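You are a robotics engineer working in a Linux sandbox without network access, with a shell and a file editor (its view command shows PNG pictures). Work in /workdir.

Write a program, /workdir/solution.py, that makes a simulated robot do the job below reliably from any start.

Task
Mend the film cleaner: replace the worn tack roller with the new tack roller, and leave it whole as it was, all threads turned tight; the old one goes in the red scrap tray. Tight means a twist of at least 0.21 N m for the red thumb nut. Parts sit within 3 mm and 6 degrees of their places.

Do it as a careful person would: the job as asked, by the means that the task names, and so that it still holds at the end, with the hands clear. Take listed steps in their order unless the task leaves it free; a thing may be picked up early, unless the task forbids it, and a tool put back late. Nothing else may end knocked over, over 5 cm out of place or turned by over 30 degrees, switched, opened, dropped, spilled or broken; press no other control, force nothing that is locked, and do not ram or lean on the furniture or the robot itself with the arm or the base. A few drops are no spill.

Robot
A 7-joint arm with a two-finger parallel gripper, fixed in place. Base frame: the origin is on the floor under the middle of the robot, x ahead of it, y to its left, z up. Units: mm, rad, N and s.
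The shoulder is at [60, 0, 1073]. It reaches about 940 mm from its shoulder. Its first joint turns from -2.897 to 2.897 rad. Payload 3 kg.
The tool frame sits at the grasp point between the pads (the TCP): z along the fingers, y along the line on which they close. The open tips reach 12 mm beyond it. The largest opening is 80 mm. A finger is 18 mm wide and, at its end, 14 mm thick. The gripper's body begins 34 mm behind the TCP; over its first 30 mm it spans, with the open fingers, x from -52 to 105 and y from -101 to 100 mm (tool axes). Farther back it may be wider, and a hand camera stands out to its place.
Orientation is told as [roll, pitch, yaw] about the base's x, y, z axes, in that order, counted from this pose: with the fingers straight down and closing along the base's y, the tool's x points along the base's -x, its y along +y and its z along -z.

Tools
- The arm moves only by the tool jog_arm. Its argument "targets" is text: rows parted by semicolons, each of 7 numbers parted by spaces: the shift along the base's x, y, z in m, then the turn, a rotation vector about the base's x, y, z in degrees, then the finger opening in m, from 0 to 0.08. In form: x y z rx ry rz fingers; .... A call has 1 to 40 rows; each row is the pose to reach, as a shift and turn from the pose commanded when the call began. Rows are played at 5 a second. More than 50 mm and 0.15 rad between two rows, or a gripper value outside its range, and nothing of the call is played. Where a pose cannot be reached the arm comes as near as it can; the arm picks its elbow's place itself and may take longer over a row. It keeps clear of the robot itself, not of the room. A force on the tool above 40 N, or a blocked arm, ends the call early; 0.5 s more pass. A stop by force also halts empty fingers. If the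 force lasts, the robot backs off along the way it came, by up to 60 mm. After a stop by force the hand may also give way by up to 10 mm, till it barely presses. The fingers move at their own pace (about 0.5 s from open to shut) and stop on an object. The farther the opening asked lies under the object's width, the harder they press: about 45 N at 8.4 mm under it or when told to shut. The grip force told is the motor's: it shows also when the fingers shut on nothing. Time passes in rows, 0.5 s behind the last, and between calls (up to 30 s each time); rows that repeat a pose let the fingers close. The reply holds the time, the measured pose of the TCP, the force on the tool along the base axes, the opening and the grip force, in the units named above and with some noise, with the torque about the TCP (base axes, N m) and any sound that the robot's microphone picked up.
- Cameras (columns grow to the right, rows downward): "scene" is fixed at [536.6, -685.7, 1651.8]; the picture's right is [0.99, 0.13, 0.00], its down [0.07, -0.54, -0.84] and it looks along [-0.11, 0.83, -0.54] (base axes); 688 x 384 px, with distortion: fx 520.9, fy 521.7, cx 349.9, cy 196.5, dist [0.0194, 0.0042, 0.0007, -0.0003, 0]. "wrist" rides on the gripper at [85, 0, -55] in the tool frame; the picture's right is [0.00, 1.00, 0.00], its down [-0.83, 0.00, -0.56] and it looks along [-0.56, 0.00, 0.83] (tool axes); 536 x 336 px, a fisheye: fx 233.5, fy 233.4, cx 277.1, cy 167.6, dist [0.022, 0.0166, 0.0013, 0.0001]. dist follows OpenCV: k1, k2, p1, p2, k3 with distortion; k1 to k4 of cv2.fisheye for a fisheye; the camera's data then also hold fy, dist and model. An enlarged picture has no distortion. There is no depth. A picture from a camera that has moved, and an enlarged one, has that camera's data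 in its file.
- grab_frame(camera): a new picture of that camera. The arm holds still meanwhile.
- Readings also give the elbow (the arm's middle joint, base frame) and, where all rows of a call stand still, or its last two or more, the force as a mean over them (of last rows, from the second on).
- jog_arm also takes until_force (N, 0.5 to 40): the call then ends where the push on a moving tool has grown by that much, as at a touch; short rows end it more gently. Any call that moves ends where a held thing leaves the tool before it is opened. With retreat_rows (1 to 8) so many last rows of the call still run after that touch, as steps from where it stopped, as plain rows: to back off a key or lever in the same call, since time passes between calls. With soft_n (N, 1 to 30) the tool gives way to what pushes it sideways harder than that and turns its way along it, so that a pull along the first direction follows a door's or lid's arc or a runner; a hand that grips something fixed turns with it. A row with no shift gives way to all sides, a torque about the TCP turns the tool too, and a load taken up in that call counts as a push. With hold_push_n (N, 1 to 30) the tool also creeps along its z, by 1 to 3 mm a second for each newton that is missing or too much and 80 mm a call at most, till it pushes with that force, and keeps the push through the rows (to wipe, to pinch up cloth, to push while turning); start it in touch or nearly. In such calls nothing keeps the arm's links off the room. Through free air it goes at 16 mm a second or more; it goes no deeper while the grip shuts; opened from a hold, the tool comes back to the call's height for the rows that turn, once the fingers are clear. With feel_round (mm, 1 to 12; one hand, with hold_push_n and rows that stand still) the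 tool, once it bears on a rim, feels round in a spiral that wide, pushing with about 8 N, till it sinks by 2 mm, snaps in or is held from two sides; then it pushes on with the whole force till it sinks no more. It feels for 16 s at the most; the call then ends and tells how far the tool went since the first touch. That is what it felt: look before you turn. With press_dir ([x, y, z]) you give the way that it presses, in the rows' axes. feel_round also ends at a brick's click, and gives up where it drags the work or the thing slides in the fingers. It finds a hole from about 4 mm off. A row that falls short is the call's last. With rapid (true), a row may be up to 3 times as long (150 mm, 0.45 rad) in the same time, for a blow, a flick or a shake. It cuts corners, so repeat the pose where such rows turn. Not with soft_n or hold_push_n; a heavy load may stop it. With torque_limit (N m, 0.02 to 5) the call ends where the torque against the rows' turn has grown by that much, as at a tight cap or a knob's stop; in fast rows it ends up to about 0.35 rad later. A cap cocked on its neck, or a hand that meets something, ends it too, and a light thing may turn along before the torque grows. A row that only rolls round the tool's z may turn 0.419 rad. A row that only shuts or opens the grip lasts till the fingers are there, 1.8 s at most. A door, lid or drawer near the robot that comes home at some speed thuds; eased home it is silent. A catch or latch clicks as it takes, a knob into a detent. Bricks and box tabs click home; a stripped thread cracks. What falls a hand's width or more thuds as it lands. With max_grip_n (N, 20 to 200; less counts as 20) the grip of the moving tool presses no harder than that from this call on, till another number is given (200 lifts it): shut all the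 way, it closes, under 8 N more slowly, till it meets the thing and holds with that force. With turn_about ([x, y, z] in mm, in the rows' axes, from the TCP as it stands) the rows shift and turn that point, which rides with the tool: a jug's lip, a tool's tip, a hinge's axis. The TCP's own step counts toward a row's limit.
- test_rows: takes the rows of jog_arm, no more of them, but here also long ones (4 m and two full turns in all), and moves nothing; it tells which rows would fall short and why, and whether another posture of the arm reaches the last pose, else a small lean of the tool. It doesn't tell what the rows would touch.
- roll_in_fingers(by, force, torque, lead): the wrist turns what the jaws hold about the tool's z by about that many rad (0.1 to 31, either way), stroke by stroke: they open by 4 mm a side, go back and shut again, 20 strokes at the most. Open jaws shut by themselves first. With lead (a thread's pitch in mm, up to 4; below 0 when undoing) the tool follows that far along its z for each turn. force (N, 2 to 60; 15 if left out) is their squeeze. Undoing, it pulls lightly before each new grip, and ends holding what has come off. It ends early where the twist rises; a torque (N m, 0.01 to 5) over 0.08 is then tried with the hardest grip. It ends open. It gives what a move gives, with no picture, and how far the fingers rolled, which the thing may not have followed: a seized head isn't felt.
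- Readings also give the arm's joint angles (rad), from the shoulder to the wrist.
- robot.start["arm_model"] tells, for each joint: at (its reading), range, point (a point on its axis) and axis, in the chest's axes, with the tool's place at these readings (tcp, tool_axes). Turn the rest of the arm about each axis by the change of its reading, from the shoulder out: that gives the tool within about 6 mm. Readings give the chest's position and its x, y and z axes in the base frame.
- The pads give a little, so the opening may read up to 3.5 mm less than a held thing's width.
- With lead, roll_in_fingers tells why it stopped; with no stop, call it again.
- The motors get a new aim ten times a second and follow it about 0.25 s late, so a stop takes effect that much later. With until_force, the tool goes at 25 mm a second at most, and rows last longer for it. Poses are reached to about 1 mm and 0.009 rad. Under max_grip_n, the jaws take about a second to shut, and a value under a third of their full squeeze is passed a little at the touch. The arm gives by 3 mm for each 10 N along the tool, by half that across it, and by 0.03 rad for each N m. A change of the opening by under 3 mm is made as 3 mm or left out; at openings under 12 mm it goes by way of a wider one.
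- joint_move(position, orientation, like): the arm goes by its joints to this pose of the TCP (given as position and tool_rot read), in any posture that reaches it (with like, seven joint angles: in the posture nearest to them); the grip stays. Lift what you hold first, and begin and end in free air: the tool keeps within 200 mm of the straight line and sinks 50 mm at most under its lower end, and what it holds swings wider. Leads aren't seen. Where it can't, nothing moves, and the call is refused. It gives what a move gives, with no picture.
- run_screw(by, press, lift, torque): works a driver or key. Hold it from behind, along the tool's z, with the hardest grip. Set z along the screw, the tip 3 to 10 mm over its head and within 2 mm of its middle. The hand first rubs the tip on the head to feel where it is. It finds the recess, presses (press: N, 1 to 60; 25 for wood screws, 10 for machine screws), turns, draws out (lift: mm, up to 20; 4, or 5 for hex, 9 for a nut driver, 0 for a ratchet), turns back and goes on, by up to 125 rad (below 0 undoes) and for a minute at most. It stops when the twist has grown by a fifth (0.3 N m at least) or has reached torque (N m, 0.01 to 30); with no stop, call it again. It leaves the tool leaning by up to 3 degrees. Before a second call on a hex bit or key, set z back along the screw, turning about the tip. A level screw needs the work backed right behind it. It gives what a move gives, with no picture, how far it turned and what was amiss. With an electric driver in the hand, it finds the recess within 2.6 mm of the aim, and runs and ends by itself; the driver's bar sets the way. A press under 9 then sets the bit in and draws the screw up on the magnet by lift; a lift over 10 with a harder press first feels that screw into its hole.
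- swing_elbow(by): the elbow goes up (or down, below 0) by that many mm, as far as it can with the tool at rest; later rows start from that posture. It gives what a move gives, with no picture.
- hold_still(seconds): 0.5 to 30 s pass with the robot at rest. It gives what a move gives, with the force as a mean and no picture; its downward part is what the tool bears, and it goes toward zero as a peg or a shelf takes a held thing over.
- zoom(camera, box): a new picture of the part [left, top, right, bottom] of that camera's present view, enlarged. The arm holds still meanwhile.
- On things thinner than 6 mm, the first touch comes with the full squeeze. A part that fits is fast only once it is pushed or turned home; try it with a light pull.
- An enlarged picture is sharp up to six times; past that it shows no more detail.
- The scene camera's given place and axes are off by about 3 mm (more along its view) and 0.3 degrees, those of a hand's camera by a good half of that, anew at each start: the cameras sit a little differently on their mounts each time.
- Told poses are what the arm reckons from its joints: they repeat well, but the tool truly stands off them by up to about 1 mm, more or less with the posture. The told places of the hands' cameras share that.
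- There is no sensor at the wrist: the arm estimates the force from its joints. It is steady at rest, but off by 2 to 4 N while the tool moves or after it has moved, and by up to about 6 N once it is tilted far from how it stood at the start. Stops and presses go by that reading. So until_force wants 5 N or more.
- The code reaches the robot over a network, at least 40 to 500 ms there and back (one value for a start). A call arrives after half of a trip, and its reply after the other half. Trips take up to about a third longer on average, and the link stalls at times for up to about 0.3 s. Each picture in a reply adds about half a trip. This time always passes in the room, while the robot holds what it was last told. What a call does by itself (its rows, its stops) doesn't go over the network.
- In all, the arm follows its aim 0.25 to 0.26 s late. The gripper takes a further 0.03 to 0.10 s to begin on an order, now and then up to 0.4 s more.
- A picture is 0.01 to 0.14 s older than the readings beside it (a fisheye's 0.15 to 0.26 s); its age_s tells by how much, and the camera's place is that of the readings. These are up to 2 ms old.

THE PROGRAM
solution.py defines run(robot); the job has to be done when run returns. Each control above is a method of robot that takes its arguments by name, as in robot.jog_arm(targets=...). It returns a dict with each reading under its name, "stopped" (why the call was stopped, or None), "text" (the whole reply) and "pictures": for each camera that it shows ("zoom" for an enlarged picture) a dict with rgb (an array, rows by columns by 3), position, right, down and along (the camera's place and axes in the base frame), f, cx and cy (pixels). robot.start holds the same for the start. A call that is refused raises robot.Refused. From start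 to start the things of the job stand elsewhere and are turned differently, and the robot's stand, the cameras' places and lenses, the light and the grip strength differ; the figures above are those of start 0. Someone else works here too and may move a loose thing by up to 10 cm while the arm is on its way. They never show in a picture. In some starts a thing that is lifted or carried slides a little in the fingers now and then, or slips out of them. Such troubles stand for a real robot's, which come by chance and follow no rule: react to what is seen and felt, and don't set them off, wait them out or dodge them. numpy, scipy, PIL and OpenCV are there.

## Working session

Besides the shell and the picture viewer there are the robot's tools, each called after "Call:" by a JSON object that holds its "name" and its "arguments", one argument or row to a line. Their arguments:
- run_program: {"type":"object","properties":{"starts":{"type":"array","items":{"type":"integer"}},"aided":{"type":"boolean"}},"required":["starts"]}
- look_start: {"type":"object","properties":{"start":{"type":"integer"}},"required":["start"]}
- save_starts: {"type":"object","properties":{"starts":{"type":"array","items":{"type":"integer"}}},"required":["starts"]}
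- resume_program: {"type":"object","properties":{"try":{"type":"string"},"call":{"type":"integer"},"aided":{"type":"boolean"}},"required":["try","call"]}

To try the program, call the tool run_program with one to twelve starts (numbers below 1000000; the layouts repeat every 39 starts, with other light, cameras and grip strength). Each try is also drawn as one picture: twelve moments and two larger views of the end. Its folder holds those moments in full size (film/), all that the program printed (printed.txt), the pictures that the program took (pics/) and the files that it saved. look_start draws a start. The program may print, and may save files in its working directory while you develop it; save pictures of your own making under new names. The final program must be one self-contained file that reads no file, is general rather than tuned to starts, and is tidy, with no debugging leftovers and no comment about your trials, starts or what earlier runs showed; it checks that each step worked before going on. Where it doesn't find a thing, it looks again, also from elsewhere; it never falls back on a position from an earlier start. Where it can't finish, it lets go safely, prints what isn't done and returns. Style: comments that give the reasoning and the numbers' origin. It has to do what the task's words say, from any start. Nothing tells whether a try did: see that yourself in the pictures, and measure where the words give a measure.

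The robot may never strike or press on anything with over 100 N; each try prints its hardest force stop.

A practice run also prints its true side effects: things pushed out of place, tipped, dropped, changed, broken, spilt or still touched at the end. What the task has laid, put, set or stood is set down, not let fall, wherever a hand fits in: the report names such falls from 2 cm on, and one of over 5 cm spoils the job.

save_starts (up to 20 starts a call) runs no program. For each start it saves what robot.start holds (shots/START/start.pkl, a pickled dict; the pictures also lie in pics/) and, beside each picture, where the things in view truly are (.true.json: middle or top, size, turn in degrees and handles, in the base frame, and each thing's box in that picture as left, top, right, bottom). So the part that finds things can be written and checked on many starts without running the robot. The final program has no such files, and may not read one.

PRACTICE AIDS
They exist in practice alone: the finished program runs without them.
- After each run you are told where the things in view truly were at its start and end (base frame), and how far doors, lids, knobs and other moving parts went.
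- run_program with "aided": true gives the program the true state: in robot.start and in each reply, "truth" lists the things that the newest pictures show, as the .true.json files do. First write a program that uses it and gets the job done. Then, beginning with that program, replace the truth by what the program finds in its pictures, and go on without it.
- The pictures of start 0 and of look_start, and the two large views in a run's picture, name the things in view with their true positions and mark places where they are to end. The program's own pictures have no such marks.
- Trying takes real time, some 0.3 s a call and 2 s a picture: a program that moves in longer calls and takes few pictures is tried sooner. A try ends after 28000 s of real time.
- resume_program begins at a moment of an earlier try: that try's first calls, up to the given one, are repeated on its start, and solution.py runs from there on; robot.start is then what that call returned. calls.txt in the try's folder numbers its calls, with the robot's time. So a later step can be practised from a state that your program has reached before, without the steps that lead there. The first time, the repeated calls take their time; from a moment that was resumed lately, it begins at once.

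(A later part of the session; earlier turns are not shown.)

Call:
{"name": "run_program", "arguments": {
  "starts": [441,442,443,444,445,446,447,448,449,450,451,456]
}}

```text
start 441: the program ran to its end; ended at 1467 s after 403 calls; force stops 0; side effects: none; picture: runs/047_start441/film.png
truly, at the start (base frame, mm): new tack roller middle [268.0, 789.0, 758.0], turned 10.0 degrees; white adhesive roll middle [435.0, 527.0, 837.0], turned -45.0 degrees; yellow bridge bar middle [435.0, 527.0, 862.0], turned -45.0 degrees; red thumb nut middle [356.0, 606.0, 877.0], turned -45.0 degrees; red thumb nut middle [514.0, 448.0, 877.0], turned -45.0 degrees; worn tack roller middle [435.0, 527.0, 801.0], turned -45.0 degrees; red scrap tray top [661.0, 343.0, 744.0], turned -45.0 degrees
truly, at the end (base frame, mm): new tack roller middle [434.0, 527.0, 801.0], turned -45.0 degrees; white adhesive roll middle [435.0, 527.0, 837.0], turned -45.0 degrees; yellow bridge bar middle [435.0, 527.0, 862.0], turned -45.0 degrees; red thumb nut middle [356.0, 606.0, 877.0], turned 57.0 degrees; red thumb nut middle [514.0, 448.0, 877.0], turned 75.0 degrees; worn tack roller middle [661.0, 344.0, 762.0], turned 135.0 degrees; red scrap tray top [662.0, 343.0, 744.0], turned -45.0 degrees
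Trying again: the left thumb nut is not in the fingers.
Done: take off the left thumb nut.
Done: take off the right thumb nut.
Trying again: the bridge bar is not in the fingers.
Done: take off the bridge bar.
Done: take off the white adhesive roll.
Done: lay the worn tack roller in the tray.
Done: put in the new tack roller.
Done: put in the white adhesive roll.
Done: put in the bridge bar.
Done: tighten the left thumb nut.
Done: tighten the right thumb nut.

start 442: the program ran to its end; ended at 1408 s after 361 calls; force stops 0; side effects: none; picture: runs/047_start442/film.png
truly, at the start (base frame, mm): new tack roller middle [177.0, 604.0, 758.0], turned -40.0 degrees; white adhesive roll middle [470.0, 491.0, 837.0], turned -45.0 degrees; yellow bridge bar middle [470.0, 491.0, 862.0], turned -45.0 degrees; red thumb nut middle [391.0, 571.0, 877.0], turned -45.0 degrees; red thumb nut middle [549.0, 412.0, 877.0], turned -45.0 degrees; worn tack roller middle [470.0, 491.0, 801.0], turned -45.0 degrees; red scrap tray top [697.0, 308.0, 744.0], turned -45.0 degrees
truly, at the end (base frame, mm): new tack roller middle [470.0, 491.0, 801.0], turned -45.0 degrees; white adhesive roll middle [470.0, 492.0, 837.0], turned -45.0 degrees; yellow bridge bar middle [470.0, 492.0, 862.0], turned -45.0 degrees; red thumb nut middle [391.0, 571.0, 877.0], turned -171.0 degrees; red thumb nut middle [549.0, 412.0, 877.0], turned 73.0 degrees; worn tack roller middle [697.0, 308.0, 762.0], turned -45.0 degrees; red scrap tray top [696.0, 308.0, 744.0], turned -45.0 degrees
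Trying again: the left thumb nut is not in the fingers.
Done: take off the left thumb nut.
Done: take off the right thumb nut.
Done: take off the bridge bar.
Done: take off the white adhesive roll.
Done: lay the worn tack roller in the tray.
Done: put in the new tack roller.
Done: put in the white adhesive roll.
Done: put in the bridge bar.
Done: tighten the left thumb nut.
Done: tighten the right thumb nut.

start 443: the program ran to its end; ended at 1396 s after 356 calls; force stops 0; side effects: none; picture: runs/047_start443/film.png
truly, at the start (base frame, mm): new tack roller middle [270.0, 793.0, 758.0], turned -106.0 degrees; white adhesive roll middle [470.0, 491.0, 837.0], turned -45.0 degrees; yellow bridge bar middle [470.0, 491.0, 862.0], turned -45.0 degrees; red thumb nut middle [391.0, 571.0, 877.0], turned -45.0 degrees; red thumb nut middle [549.0, 412.0, 877.0], turned -45.0 degrees; worn tack roller middle [470.0, 491.0, 801.0], turned -45.0 degrees; red scrap tray top [697.0, 308.0, 744.0], turned -45.0 degrees
truly, at the end (base frame, mm): new tack roller middle [470.0, 492.0, 801.0], turned 135.0 degrees; white adhesive roll middle [470.0, 492.0, 837.0], turned -45.0 degrees; yellow bridge bar middle [470.0, 492.0, 862.0], turned -45.0 degrees; red thumb nut middle [391.0, 571.0, 877.0], turned 106.0 degrees; red thumb nut middle [549.0, 412.0, 877.0], turned 76.0 degrees; worn tack roller middle [697.0, 308.0, 762.0], turned -45.0 degrees; red scrap tray top [697.0, 308.0, 744.0], turned -45.0 degrees
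Done: take off the left thumb nut.
Done: take off the right thumb nut.
Done: take off the bridge bar.
Done: take off the white adhesive roll.
Done: lay the worn tack roller in the tray.
Trying again: the new tack roller is not in the fingers.
Done: put in the new tack roller.
Done: put in the white adhesive roll.
Done: put in the bridge bar.
Done: tighten the left thumb nut.
Done: tighten the right thumb nut.

start 444: the program ran to its end; ended at 1476 s after 344 calls; force stops 0; side effects: none; picture: runs/047_start444/film.png
truly, at the start (base frame, mm): new tack roller middle [316.0, 687.0, 758.0], turned 91.0 degrees; white adhesive roll middle [506.0, 527.0, 837.0], turned -45.0 degrees; yellow bridge bar middle [506.0, 527.0, 862.0], turned -45.0 degrees; red thumb nut middle [426.0, 606.0, 877.0], turned -45.0 degrees; red thumb nut middle [585.0, 448.0, 877.0], turned -45.0 degrees; worn tack roller middle [506.0, 527.0, 801.0], turned -45.0 degrees; red scrap tray top [732.0, 343.0, 744.0], turned -45.0 degrees
truly, at the end (base frame, mm): new tack roller middle [506.0, 527.0, 801.0], turned 135.0 degrees; white adhesive roll middle [505.0, 527.0, 837.0], turned -45.0 degrees; yellow bridge bar middle [505.0, 528.0, 862.0], turned -45.0 degrees; red thumb nut middle [426.0, 606.0, 877.0], turned 74.0 degrees; red thumb nut middle [585.0, 448.0, 877.0], turned 75.0 degrees; worn tack roller middle [733.0, 342.0, 762.0], turned 127.0 degrees; red scrap tray top [732.0, 343.0, 744.0], turned -45.0 degrees
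Done: take off the left thumb nut.
Done: take off the right thumb nut.
Done: take off the bridge bar.
Done: take off the white adhesive roll.
Done: lay the worn tack roller in the tray.
Done: put in the new tack roller.
Trying again: the white adhesive roll is not in the fingers.
Done: put in the white adhesive roll.
Done: put in the bridge bar.
Done: tighten the left thumb nut.
Done: tighten the right thumb nut.

start 445: the program ran to its end; ended at 1414 s after 327 calls; force stops 0; side effects: none; picture: runs/047_start445/film.png
truly, at the start (base frame, mm): new tack roller middle [29.0, 661.0, 758.0], turned 3.0 degrees; white adhesive roll middle [329.0, 562.0, 837.0], turned -45.0 degrees; yellow bridge bar middle [329.0, 562.0, 862.0], turned -45.0 degrees; red thumb nut middle [250.0, 641.0, 877.0], turned -45.0 degrees; red thumb nut middle [408.0, 483.0, 877.0], turned -45.0 degrees; worn tack roller middle [329.0, 562.0, 801.0], turned -45.0 degrees; red scrap tray top [555.0, 378.0, 744.0], turned -45.0 degrees
truly, at the end (base frame, mm): new tack roller middle [328.0, 562.0, 801.0], turned -45.0 degrees; white adhesive roll middle [329.0, 562.0, 837.0], turned -45.0 degrees; yellow bridge bar middle [328.0, 562.0, 862.0], turned -45.0 degrees; red thumb nut middle [250.0, 641.0, 877.0], turned 110.0 degrees; red thumb nut middle [408.0, 483.0, 877.0], turned -104.0 degrees; worn tack roller middle [557.0, 378.0, 762.0], turned 135.0 degrees; red scrap tray top [555.0, 378.0, 744.0], turned -45.0 degrees; leaflet middle [537.0, 686.0, 873.0], turned -44.0 degrees
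Done: take off the left thumb nut.
Done: take off the right thumb nut.
Done: take off the bridge bar.
Done: take off the white adhesive roll.
Done: lay the worn tack roller in the tray.
Done: put in the new tack roller.
Done: put in the white adhesive roll.
Done: put in the bridge bar.
Done: tighten the left thumb nut.
Done: tighten the right thumb nut.

start 446: the program ran to its end; ended at 1492 s after 372 calls; force stops 0; side effects: none; picture: runs/047_start446/film.png
truly, at the start (base frame, mm): new tack roller middle [456.0, 666.0, 758.0], turned -29.0 degrees; white adhesive roll middle [541.0, 421.0, 837.0], turned -45.0 degrees; yellow bridge bar middle [541.0, 421.0, 862.0], turned -45.0 degrees; red thumb nut middle [462.0, 500.0, 877.0], turned -45.0 degrees; red thumb nut middle [620.0, 342.0, 877.0], turned -45.0 degrees; worn tack roller middle [541.0, 421.0, 801.0], turned -45.0 degrees; red scrap tray top [767.0, 237.0, 744.0], turned -45.0 degrees
truly, at the end (base frame, mm): new tack roller middle [541.0, 421.0, 801.0], turned -45.0 degrees; white adhesive roll middle [541.0, 421.0, 837.0], turned -45.0 degrees; yellow bridge bar middle [540.0, 421.0, 862.0], turned -45.0 degrees; red thumb nut middle [462.0, 500.0, 877.0], turned 41.0 degrees; red thumb nut middle [620.0, 342.0, 877.0], turned 76.0 degrees; worn tack roller middle [768.0, 237.0, 762.0], turned -45.0 degrees; red scrap tray top [768.0, 237.0, 744.0], turned -45.0 degrees
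Done: take off the left thumb nut.
Done: take off the right thumb nut.
Done: take off the bridge bar.
Done: take off the white adhesive roll.
Done: lay the worn tack roller in the tray.
Done: put in the new tack roller.
Done: put in the white adhesive roll.
Done: put in the bridge bar.
Done: tighten the left thumb nut.
Done: tighten the right thumb nut.

start 447: the program ran to its end; ended at 1398 s after 341 calls; force stops 0; side effects: none; picture: runs/047_start447/film.png
truly, at the start (base frame, mm): new tack roller middle [265.0, 709.0, 758.0], turned -103.0 degrees; white adhesive roll middle [470.0, 491.0, 837.0], turned -45.0 degrees; yellow bridge bar middle [470.0, 491.0, 862.0], turned -45.0 degrees; red thumb nut middle [391.0, 571.0, 877.0], turned -45.0 degrees; red thumb nut middle [549.0, 412.0, 877.0], turned -45.0 degrees; worn tack roller middle [470.0, 491.0, 801.0], turned -45.0 degrees; red scrap tray top [697.0, 308.0, 744.0], turned -45.0 degrees
truly, at the end (base frame, mm): new tack roller middle [471.0, 492.0, 801.0], turned -45.0 degrees; white adhesive roll middle [470.0, 492.0, 837.0], turned -45.0 degrees; yellow bridge bar middle [470.0, 492.0, 862.0], turned -45.0 degrees; red thumb nut middle [391.0, 571.0, 877.0], turned 80.0 degrees; red thumb nut middle [549.0, 412.0, 877.0], turned 81.0 degrees; worn tack roller middle [691.0, 302.0, 762.0], turned -45.0 degrees; red scrap tray top [697.0, 308.0, 744.0], turned -45.0 degrees; leaflet middle [664.0, 628.0, 873.0], turned -37.0 degrees
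Done: take off the left thumb nut.
Done: take off the right thumb nut.
Done: take off the bridge bar.
Done: take off the white adhesive roll.
Done: lay the worn tack roller in the tray.
Done: put in the new tack roller.
Done: put in the white adhesive roll.
Done: put in the bridge bar.
Done: tighten the left thumb nut.
Done: tighten the right thumb nut.

start 448: the program ran to its end; ended at 1427 s after 392 calls; force stops 0; side effects: none; picture: runs/047_start448/film.png
truly, at the start (base frame, mm): new tack roller middle [255.0, 757.0, 758.0], turned -139.0 degrees; white adhesive roll middle [470.0, 562.0, 837.0], turned -45.0 degrees; yellow bridge bar middle [470.0, 562.0, 862.0], turned -45.0 degrees; red thumb nut middle [391.0, 641.0, 877.0], turned -45.0 degrees; red thumb nut middle [549.0, 483.0, 877.0], turned -45.0 degrees; worn tack roller middle [470.0, 562.0, 801.0], turned -45.0 degrees; red scrap tray top [697.0, 378.0, 744.0], turned -45.0 degrees; red scrap tray middle [697.0, 378.0, 755.0], turned -45.0 degrees
truly, at the end (base frame, mm): new tack roller middle [470.0, 562.0, 801.0], turned -45.0 degrees; white adhesive roll middle [470.0, 562.0, 837.0], turned -45.0 degrees; yellow bridge bar middle [471.0, 562.0, 862.0], turned -45.0 degrees; red thumb nut middle [391.0, 641.0, 877.0], turned 90.0 degrees; red thumb nut middle [549.0, 483.0, 877.0], turned 79.0 degrees; worn tack roller middle [691.0, 371.0, 762.0], turned -45.0 degrees; red scrap tray top [697.0, 378.0, 744.0], turned -45.0 degrees
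Done: take off the left thumb nut.
Done: take off the right thumb nut.
Done: take off the bridge bar.
Done: take off the white adhesive roll.
Done: lay the worn tack roller in the tray.
Done: put in the new tack roller.
Done: put in the white adhesive roll.
Done: put in the bridge bar.
Done: tighten the left thumb nut.
Done: tighten the right thumb nut.

start 449: the program ran to its end; ended at 1504 s after 422 calls; force stops 0; side effects: none; picture: runs/047_start449/film.png
truly, at the start (base frame, mm): new tack roller middle [376.0, 612.0, 758.0], turned 91.0 degrees; white adhesive roll middle [576.0, 456.0, 837.0], turned -45.0 degrees; yellow bridge bar middle [576.0, 456.0, 862.0], turned -45.0 degrees; red thumb nut middle [497.0, 535.0, 877.0], turned -45.0 degrees; red thumb nut middle [655.0, 377.0, 877.0], turned -45.0 degrees; worn tack roller middle [576.0, 456.0, 801.0], turned -45.0 degrees; red scrap tray top [803.0, 272.0, 744.0], turned -45.0 degrees
truly, at the end (base frame, mm): new tack roller middle [577.0, 456.0, 801.0], turned 135.0 degrees; white adhesive roll middle [576.0, 457.0, 837.0], turned -45.0 degrees; yellow bridge bar middle [576.0, 457.0, 862.0], turned -45.0 degrees; red thumb nut middle [497.0, 535.0, 877.0], turned 47.0 degrees; red thumb nut middle [655.0, 377.0, 877.0], turned 78.0 degrees; worn tack roller middle [803.0, 273.0, 762.0], turned -45.0 degrees; red scrap tray top [803.0, 272.0, 744.0], turned -45.0 degrees; leaflet middle [796.0, 599.0, 873.0], turned -48.0 degrees
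Trying again: the left thumb nut is not in the fingers.
Done: take off the left thumb nut.
Done: take off the right thumb nut.
Done: take off the bridge bar.
Done: take off the white adhesive roll.
Done: lay the worn tack roller in the tray.
Done: put in the new tack roller.
Done: put in the white adhesive roll.
Done: put in the bridge bar.
Done: tighten the left thumb nut.
Done: tighten the right thumb nut.

start 450: the program ran to its end; ended at 1824 s after 448 calls; force stops 0; side effects: fc nut on the floor; picture: runs/047_start450/film.png
truly, at the start (base frame, mm): new tack roller middle [355.0, 685.0, 758.0], turned -67.0 degrees; white adhesive roll middle [541.0, 491.0, 837.0], turned -45.0 degrees; yellow bridge bar middle [541.0, 491.0, 862.0], turned -45.0 degrees; red thumb nut middle [462.0, 571.0, 877.0], turned -45.0 degrees; red thumb nut middle [620.0, 412.0, 877.0], turned -45.0 degrees; worn tack roller middle [541.0, 491.0, 801.0], turned -45.0 degrees; red scrap tray top [767.0, 308.0, 744.0], turned -45.0 degrees
truly, at the end (base frame, mm): new tack roller middle [541.0, 492.0, 801.0], turned -45.0 degrees; white adhesive roll middle [540.0, 491.0, 837.0], turned -45.0 degrees; yellow bridge bar middle [541.0, 492.0, 862.0], turned -45.0 degrees; red thumb nut middle [462.0, 571.0, 877.0], turned 106.0 degrees; worn tack roller middle [768.0, 308.0, 762.0], turned -45.0 degrees; red scrap tray top [767.0, 308.0, 744.0], turned -45.0 degrees; leaflet middle [650.0, 702.0, 873.0], turned -45.0 degrees
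Done: take off the left thumb nut.
Done: take off the right thumb nut.
Done: take off the bridge bar.
Done: take off the white adhesive roll.
Done: lay the worn tack roller in the tray.
Done: put in the new tack roller.
Done: put in the white adhesive roll.
Done: put in the bridge bar.
Trying again: the left thumb nut is not in the fingers.
solution.py:1720: UserWarning: Gimbal lock detected. Setting third angle to zero since it is not possible to uniquely determine all angles.
  if after: L(name, *after(self, r, *a))
Done: tighten the left thumb nut.
Trying again: the hand has no room at the right thumb nut.
Trying again: the hand has no room at the right thumb nut.
Trying again: the hand has no room at the right thumb nut.
Trying again: the hand has no room at the right thumb nut.
Trying again: the hand has no room at the right thumb nut.
Trying again: the hand has no room at the right thumb nut.
Trying again: the hand has no room at the right thumb nut.
Trying again: the hand has no room at the right thumb nut.
Stopped: the right thumb nut could not be brought to its place. Not done: tighten the right thumb nut.

start 451: the program ran to its end; ended at 1544 s after 415 calls; force stops 0; side effects: none; picture: runs/047_start451/film.png
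truly, at the start (base frame, mm): new tack roller middle [672.0, 444.0, 758.0], turned 42.0 degrees; white adhesive roll middle [580.0, 115.0, 837.0], turned -90.0 degrees; yellow bridge bar middle [580.0, 115.0, 862.0], turned -90.0 degrees; red thumb nut middle [580.0, 227.0, 877.0], turned -90.0 degrees; red thumb nut middle [580.0, 3.0, 877.0], turned -90.0 degrees; worn tack roller middle [580.0, 115.0, 801.0], turned -90.0 degrees; red scrap tray top [587.0, -83.0, 748.0], turned -179.0 degrees; red scrap tray middle [587.0, -84.0, 759.0], turned -179.0 degrees
truly, at the end (base frame, mm): new tack roller middle [580.0, 116.0, 801.0], turned -90.0 degrees; white adhesive roll middle [580.0, 115.0, 837.0], turned -90.0 degrees; yellow bridge bar middle [580.0, 116.0, 862.0], turned -90.0 degrees; red thumb nut middle [580.0, 227.0, 877.0], turned 50.0 degrees; red thumb nut middle [580.0, 3.0, 877.0], turned 6.0 degrees; worn tack roller middle [580.0, -86.0, 766.0], turned 2.0 degrees; red scrap tray top [587.0, -83.0, 748.0], turned -179.0 degrees; red scrap tray middle [588.0, -84.0, 759.0], turned -179.0 degrees
Done: take off the left thumb nut.
Done: take off the right thumb nut.
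Done: take off the bridge bar.
Done: take off the white adhesive roll.
Done: lay the worn tack roller in the tray.
Done: put in the new tack roller.
Done: put in the white adhesive roll.
Done: put in the bridge bar.
Done: tighten the left thumb nut.
Done: tighten the right thumb nut.

start 456: the program ran to its end; ended at 1495 s after 391 calls; force stops 0; side effects: none; picture: runs/047_start456/film.png
truly, at the start (base frame, mm): new tack roller middle [362.0, 753.0, 758.0], turned 103.0 degrees; white adhesive roll middle [541.0, 562.0, 837.0], turned -45.0 degrees; yellow bridge bar middle [541.0, 562.0, 862.0], turned -45.0 degrees; red thumb nut middle [462.0, 641.0, 877.0], turned -45.0 degrees; red thumb nut middle [620.0, 483.0, 877.0], turned -45.0 degrees; worn tack roller middle [541.0, 562.0, 801.0], turned -45.0 degrees; red scrap tray top [684.0, 412.0, 747.0], turned -135.0 degrees
truly, at the end (base frame, mm): new tack roller middle [540.0, 562.0, 801.0], turned 135.0 degrees; white adhesive roll middle [541.0, 563.0, 837.0], turned -45.0 degrees; yellow bridge bar middle [541.0, 563.0, 862.0], turned -45.0 degrees; red thumb nut middle [462.0, 641.0, 877.0], turned 59.0 degrees; red thumb nut middle [620.0, 483.0, 877.0], turned 116.0 degrees; worn tack roller middle [694.0, 412.0, 765.0], turned 44.0 degrees; red scrap tray top [684.0, 412.0, 747.0], turned -135.0 degrees; red scrap tray middle [685.0, 412.0, 759.0], turned -135.0 degrees
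Done: take off the left thumb nut.
Done: take off the right thumb nut.
Done: take off the bridge bar.
Done: take off the white adhesive roll.
Trying again: something lies where the worn tack roller was to go.
Done: lay the worn tack roller in the tray.
Done: put in the new tack roller.
Done: put in the white adhesive roll.
Done: put in the bridge bar.
Done: tighten the left thumb nut.
Done: tighten the right thumb nut.
```

```bash
cd /workdir && for f in runs/047_*/log.txt; do grep -B3 -A9 "left the tool" $f | grep -E "left the tool|route|spot|on_machine" | head -7| grep -vE "\|r0.0 p0.0 y-90|^$" | sed -E 's/ +/ /g; s/> jog_arm \{[^}]*\} stopped in//; s/the held thing left the tool//; s/j3,7.*//; s/\|r[^)]*y/ y/' | cut -c1-100 | tr '\n' '|' | sed "s#^#$(echo $f | cut -d/ -f2) #"; grep -q "left the tool" $f && echo; done; grep -n -B14 -A16 "left the tool" runs/047_start450/log.txt | sed -E 's/ +/ /g' | cut -c1-170; grep -B8 -A3 "something lies" runs/047_start456/log.txt | sed -E 's/ +/ /g' | cut -c1-170 | head -14
```

```text
047_start441  273.9 #47 route 3 182 (-239.9 -60.1 40.9 y135.0)| 273.9 #48  row 17:  [] [-2.0, -1.9, 1.7] 0.0 z 780.4 | 300.1 #56 on_machine left thumb nut False (0.07, 0.07) n 4 | 300.1 #56 route 3 179 (-239.4 -60.6 175.0 y-90.0)| 304.4 #59 spot left thumb nut True (-227.7 -58.5 8.5 y2.0) (1.0, 1.0) n 3 |
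047_start442  277.0 #46 route 3 181 (-105.0 -165.5 40.0 y90.0)| 283.1 #50  row 3:  [] [0.4, 0.1, 1.4] 0.0 z 764.6 | 305.7 #58 on_machine left thumb nut False (0.21, 0.21) n 4 | 305.7 #58 route 3 179 (-105.1 -164.4 175.0 y-90.1)|
047_start443  695.0 #155 route 3 84 (-455.7 -107.4 49.7 y-0.1)| 695.0 #156  row 27:  [] [-0.9, 0.5, 2.1] 0.0 z 824.5 | 706.6 #157 route 3 175 (-393.2 -80.9 175.0 y11.7)| 710.0 #160 spot new tack roller True (-375.0 -110.2 18.0 y10.4) (0.8, 0.91) n 4 |
047_start444  825.1 #192 route 3 184 (3.7 -0.0 152.2 y0.0)| 825.1 #193  row 4:  [] [-0.5, 0.4, 0.3] 0.0 z 829.3 | 843.5 #200 on_machine white adhesive roll False (0.45, 0.45) n 10 | 843.5 #200 route 3 175 (44.7 -195.1 175.0 y-90.1)| 850.4 #203 spot white adhesive roll True (45.4 -195.5 18.0 y-0.3) (1.0, 1.0) n 1 |
047_start449  268.9 #47 route 3 181 (-105.0 -165.3 39.4 y90.0)| 268.9 #48  row 12:  ['heard: thud'] [-0.8, 0.8, -1.2] 0.0 z 913.6 | 286.2 #55 on_machine left thumb nut False (0.11, 0.11) n 4 | 286.2 #55 route 3 179 (-104.6 -164.8 175.0 y-89.8)| 291.2 #58 spot left thumb nut True (-104.0 -163.7 8.5 y-1.6) (1.0, 1.0) n 3 |
047_start450  987.4 #282 route 3 181 (-112.0 0.0 161.8 y-35.1)| 987.4 #283  row 14:  ['heard: thud'] [0.9, -0.7, -0.6] 0.0 z 920.5 | 1002.1 #290 on_machine left thumb nut False (0.21, 0.21) n 5 | 1002.1 #290 route 3 180 (-134.9 -37.3 175.0 y-90.3)| 1006.5 #293 spot left thumb nut False False (0.0, 0.0) n 52 |
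139- 951.4 #266 slip_over True
140- 956.4 #268 route 3 166 (0.0 -25.0 166.0|r0.0 p0.0 y-90.0)
141- 962.8 #271 seated bridge bar True (-0.2 0.1 122.4|r-0.0 p-0.1 y0.0) (0.94, 0.94) 
142- 962.8 #271 ===== left thumb nut
143- 962.8 #271 pick left thumb nut (-34.8 -729.6 -732.6|r0.0 p0.0 y45.0)
144- 962.8 #271 plan_pick (-195.2 -134.9 14.5|r0.0 p0.0 y-31.7) 51.2
145- 962.8 #271 route 3 166 (-195.2 -134.9 175.0|r0.0 p-20.0 y-31.7)
146- 969.5 #274 spot left thumb nut True (-194.2 -134.0 8.5|r0.0 p0.0 y1.9) (1.0, 1.0) n 4 
147- 969.5 #274 plan_pick (-194.2 -134.0 14.5|r0.0 p0.0 y-28.1) 51.2
148- 969.5 #274 route 5 60 (-194.2 -134.0 59.5|r0.0 p0.0 y-28.1)
149- 979.6 #279 settle (-195.0 -134.8 43.9|r0.1 p0.0 y-28.8) want (-194.8 -134.5 44.1|r0.0 p0.0 y-28.6) j3 0.398
150- 985.4 #281 close_on left thumb nut 28.5 42.6 (-194.5 -133.9 14.4|r0.1 p0.0 y-28.8)
151- 987.4 #282 screw_on left thumb nut
152- 987.4 #282 route 3 181 (-112.0 0.0 161.8|r0.1 p-0.0 y-35.1)
153: 987.4 #283 > jog_arm {} stopped in row 14: the held thing left the tool ['heard: thud'] [0.9, -0.7, -0.6] 0.0 z 920.5 j3,7 [0.471, -0.583] 991.2
154- 991.2 #283 !! screw_on the left thumb nut is not in the fingers
155- 991.2 #283 get_clear
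156- 991.2 #284 > jog_arm {'until_force': 30} ['heard: thud'] [1.7, -0.5, -0.7] 0.0 z 938.3 j3,7 [0.48, -0.592] 992.8
157- 992.8 #284 recover left thumb nut
158- 992.8 #284 route 3 190 (-112.0 -35.0 190.0|r0.0 p0.0 y-90.0)
159- 998.0 #287 route 3 190 (-112.0 30.0 190.0|r0.0 p0.0 y-90.0)
160- 1002.1 #290 on_machine left thumb nut False (0.21, 0.21) n 5 
161- 1002.1 #290 route 3 180 (-134.9 -37.3 175.0|r0.0 p-20.0 y-90.3)
162- 1006.5 #293 spot left thumb nut False False (0.0, 0.0) n 52 
163- 1006.5 #293 search left thumb nut
164- 1006.5 #293 route 3 180 (0.0 -40.0 330.0|r0.0 p-15.0 y-90.0)
165- 1014.6 #296 spot left thumb nut False False (0.0, 0.33) n 104 
166- 1014.6 #296 route 3 329 (-260.0 -40.0 330.0|r0.0 p-15.0 y-90.0)
167- 1030.4 #299 spot left thumb nut True (111.9 -165.7 14.6|r-177.9 p90.0 y0.0) (1.0, 1.0) n 69 
168- 1030.4 #299 pick left thumb nut (-34.8 -729.6 -732.6|r0.0 p0.0 y45.0)
169- 1030.4 #299 plan_pick (109.1 -165.6 19.6|r0.0 p15.0 y177.9) 51.2
 684.6 #152 route 5 66 (320.8 -82.0 175.0|r0.0 p-20.0 y-90.9)
 694.2 #155 inspect (319.7 -132.0 181.8|r-0.2 p-6.6 y-90.8) (0.97, 0.97) n 2 hold [-50.1 0. -1. ] tool (320.4 -82.4 175.0|r-0.1 p-20.2 y-90.8) 
 695.6 #157 spot scrap tray True (203.2 -5.9 14.4|r0.1 p-1.6 y89.1) (0.92, 0.92) n 4 
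 695.6 #157 plan_scrapping (203.2 -6.1 21.4|r0.1 p-1.6 y89.1) (202.5 -56.1 19.0|r0.2 p-15.2 y89.1)
 695.6 #157 route 3 126 (202.5 -56.1 61.0|r0.2 p-15.2 y89.1)
 708.7 #161 set_down (203.2 -6.1 21.4|r0.1 p-1.6 y89.1)
 710.6 #163 > jog_arm {'until_force': 7} stopped in row 7: FORCE [] [-1.1, -1.7, -1.0] 33.6 z 765.3 j3,7 [0.546, -2.833] 712.6
 712.6 #164 > jog_arm {'until_force': 13} stopped in row 7: FORCE [] [-1.4, -2.1, 2.5] 33.6 z 765.2 j3,7 [0.546, -2.833] 714.7
 714.7 #164 !! set_down something lies where the worn tack roller was to go
 714.7 #164 !! scrap something lies where the worn tack roller was to go
 714.7 #164 get_clear
 722.3 #165 scrap worn tack roller
 722.3 #165 route 3 175 (323.2 -82.3 175.0|r0.0 p-20.0 y-90.9)
```

```bash
cd /workdir; ls; wc -l src/*.py solution.py; cat build.sh
```

```text
a.py
build.sh
dev.py
e1.py
e10.py
e11.py
e12.py
e2.py
e3.py
e4.py
e5.py
e6.py
e7.py
e8.py
e9.py
e_plan_hook.py.txt
ed.py
fix019.pkl
grid.py
layouts.pkl
lg.py
lg2.py
lg3.py
lib.py
m1.py
m10.py
m11.py
m12.py
m13.py
m14.py
m15.py
m16.py
m17.py
m18.py
m19.py
m2.py
m20.py
m21.py
m22.py
m23.py
m24.py
m25.py
m26.py
m3.py
m4.py
m5.py
m6.py
m7.py
m8.py
m9.py
mk.sh
mont.py
n1.py
n2.py
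n3.py
n4.py
n5.py
n6.py
n7.py
o1.py
o2.py
o3.py
o3a.txt
o3b.txt
o3c.txt
o4.pkl
o4.py
o5.py
ortho.py
p1.py
p10.py
p11.py
p12.py
p2.py
p3.py
p4.py
p5.py
p6.py
p7.py
p8.py
p9.py
pics
res.sh
runs
shots
solution.py
src
src_023
src_028
src_033
src_039
start0
t1.py
t2.py
t3.py
t4.py
t5.py
t6.py
t7.py
t_drop.py
t_drop2.py
t_mount.py
t_one.py
tab.py
tv.py
x1.py
x2.py
x3.py
x4.py
x5.py
x6.py
x7.py
xr.py
   106 src/a_geometry.py
   116 src/b_parts.py
   302 src/c_vision.py
   192 src/d_arm.py
   287 src/e_plan.py
   679 src/f_job.py
    79 src/z_dev.py
  1761 solution.py
  3522 total
#!/bin/bash
# build.sh [final | extra files...]
cat src/[a-f]_*.py > solution.py
if [ "$1" != final ]; then cat src/z_dev.py "$@" >> solution.py; fi
python -c "import ast;ast.parse(open('solution.py').read())"
```

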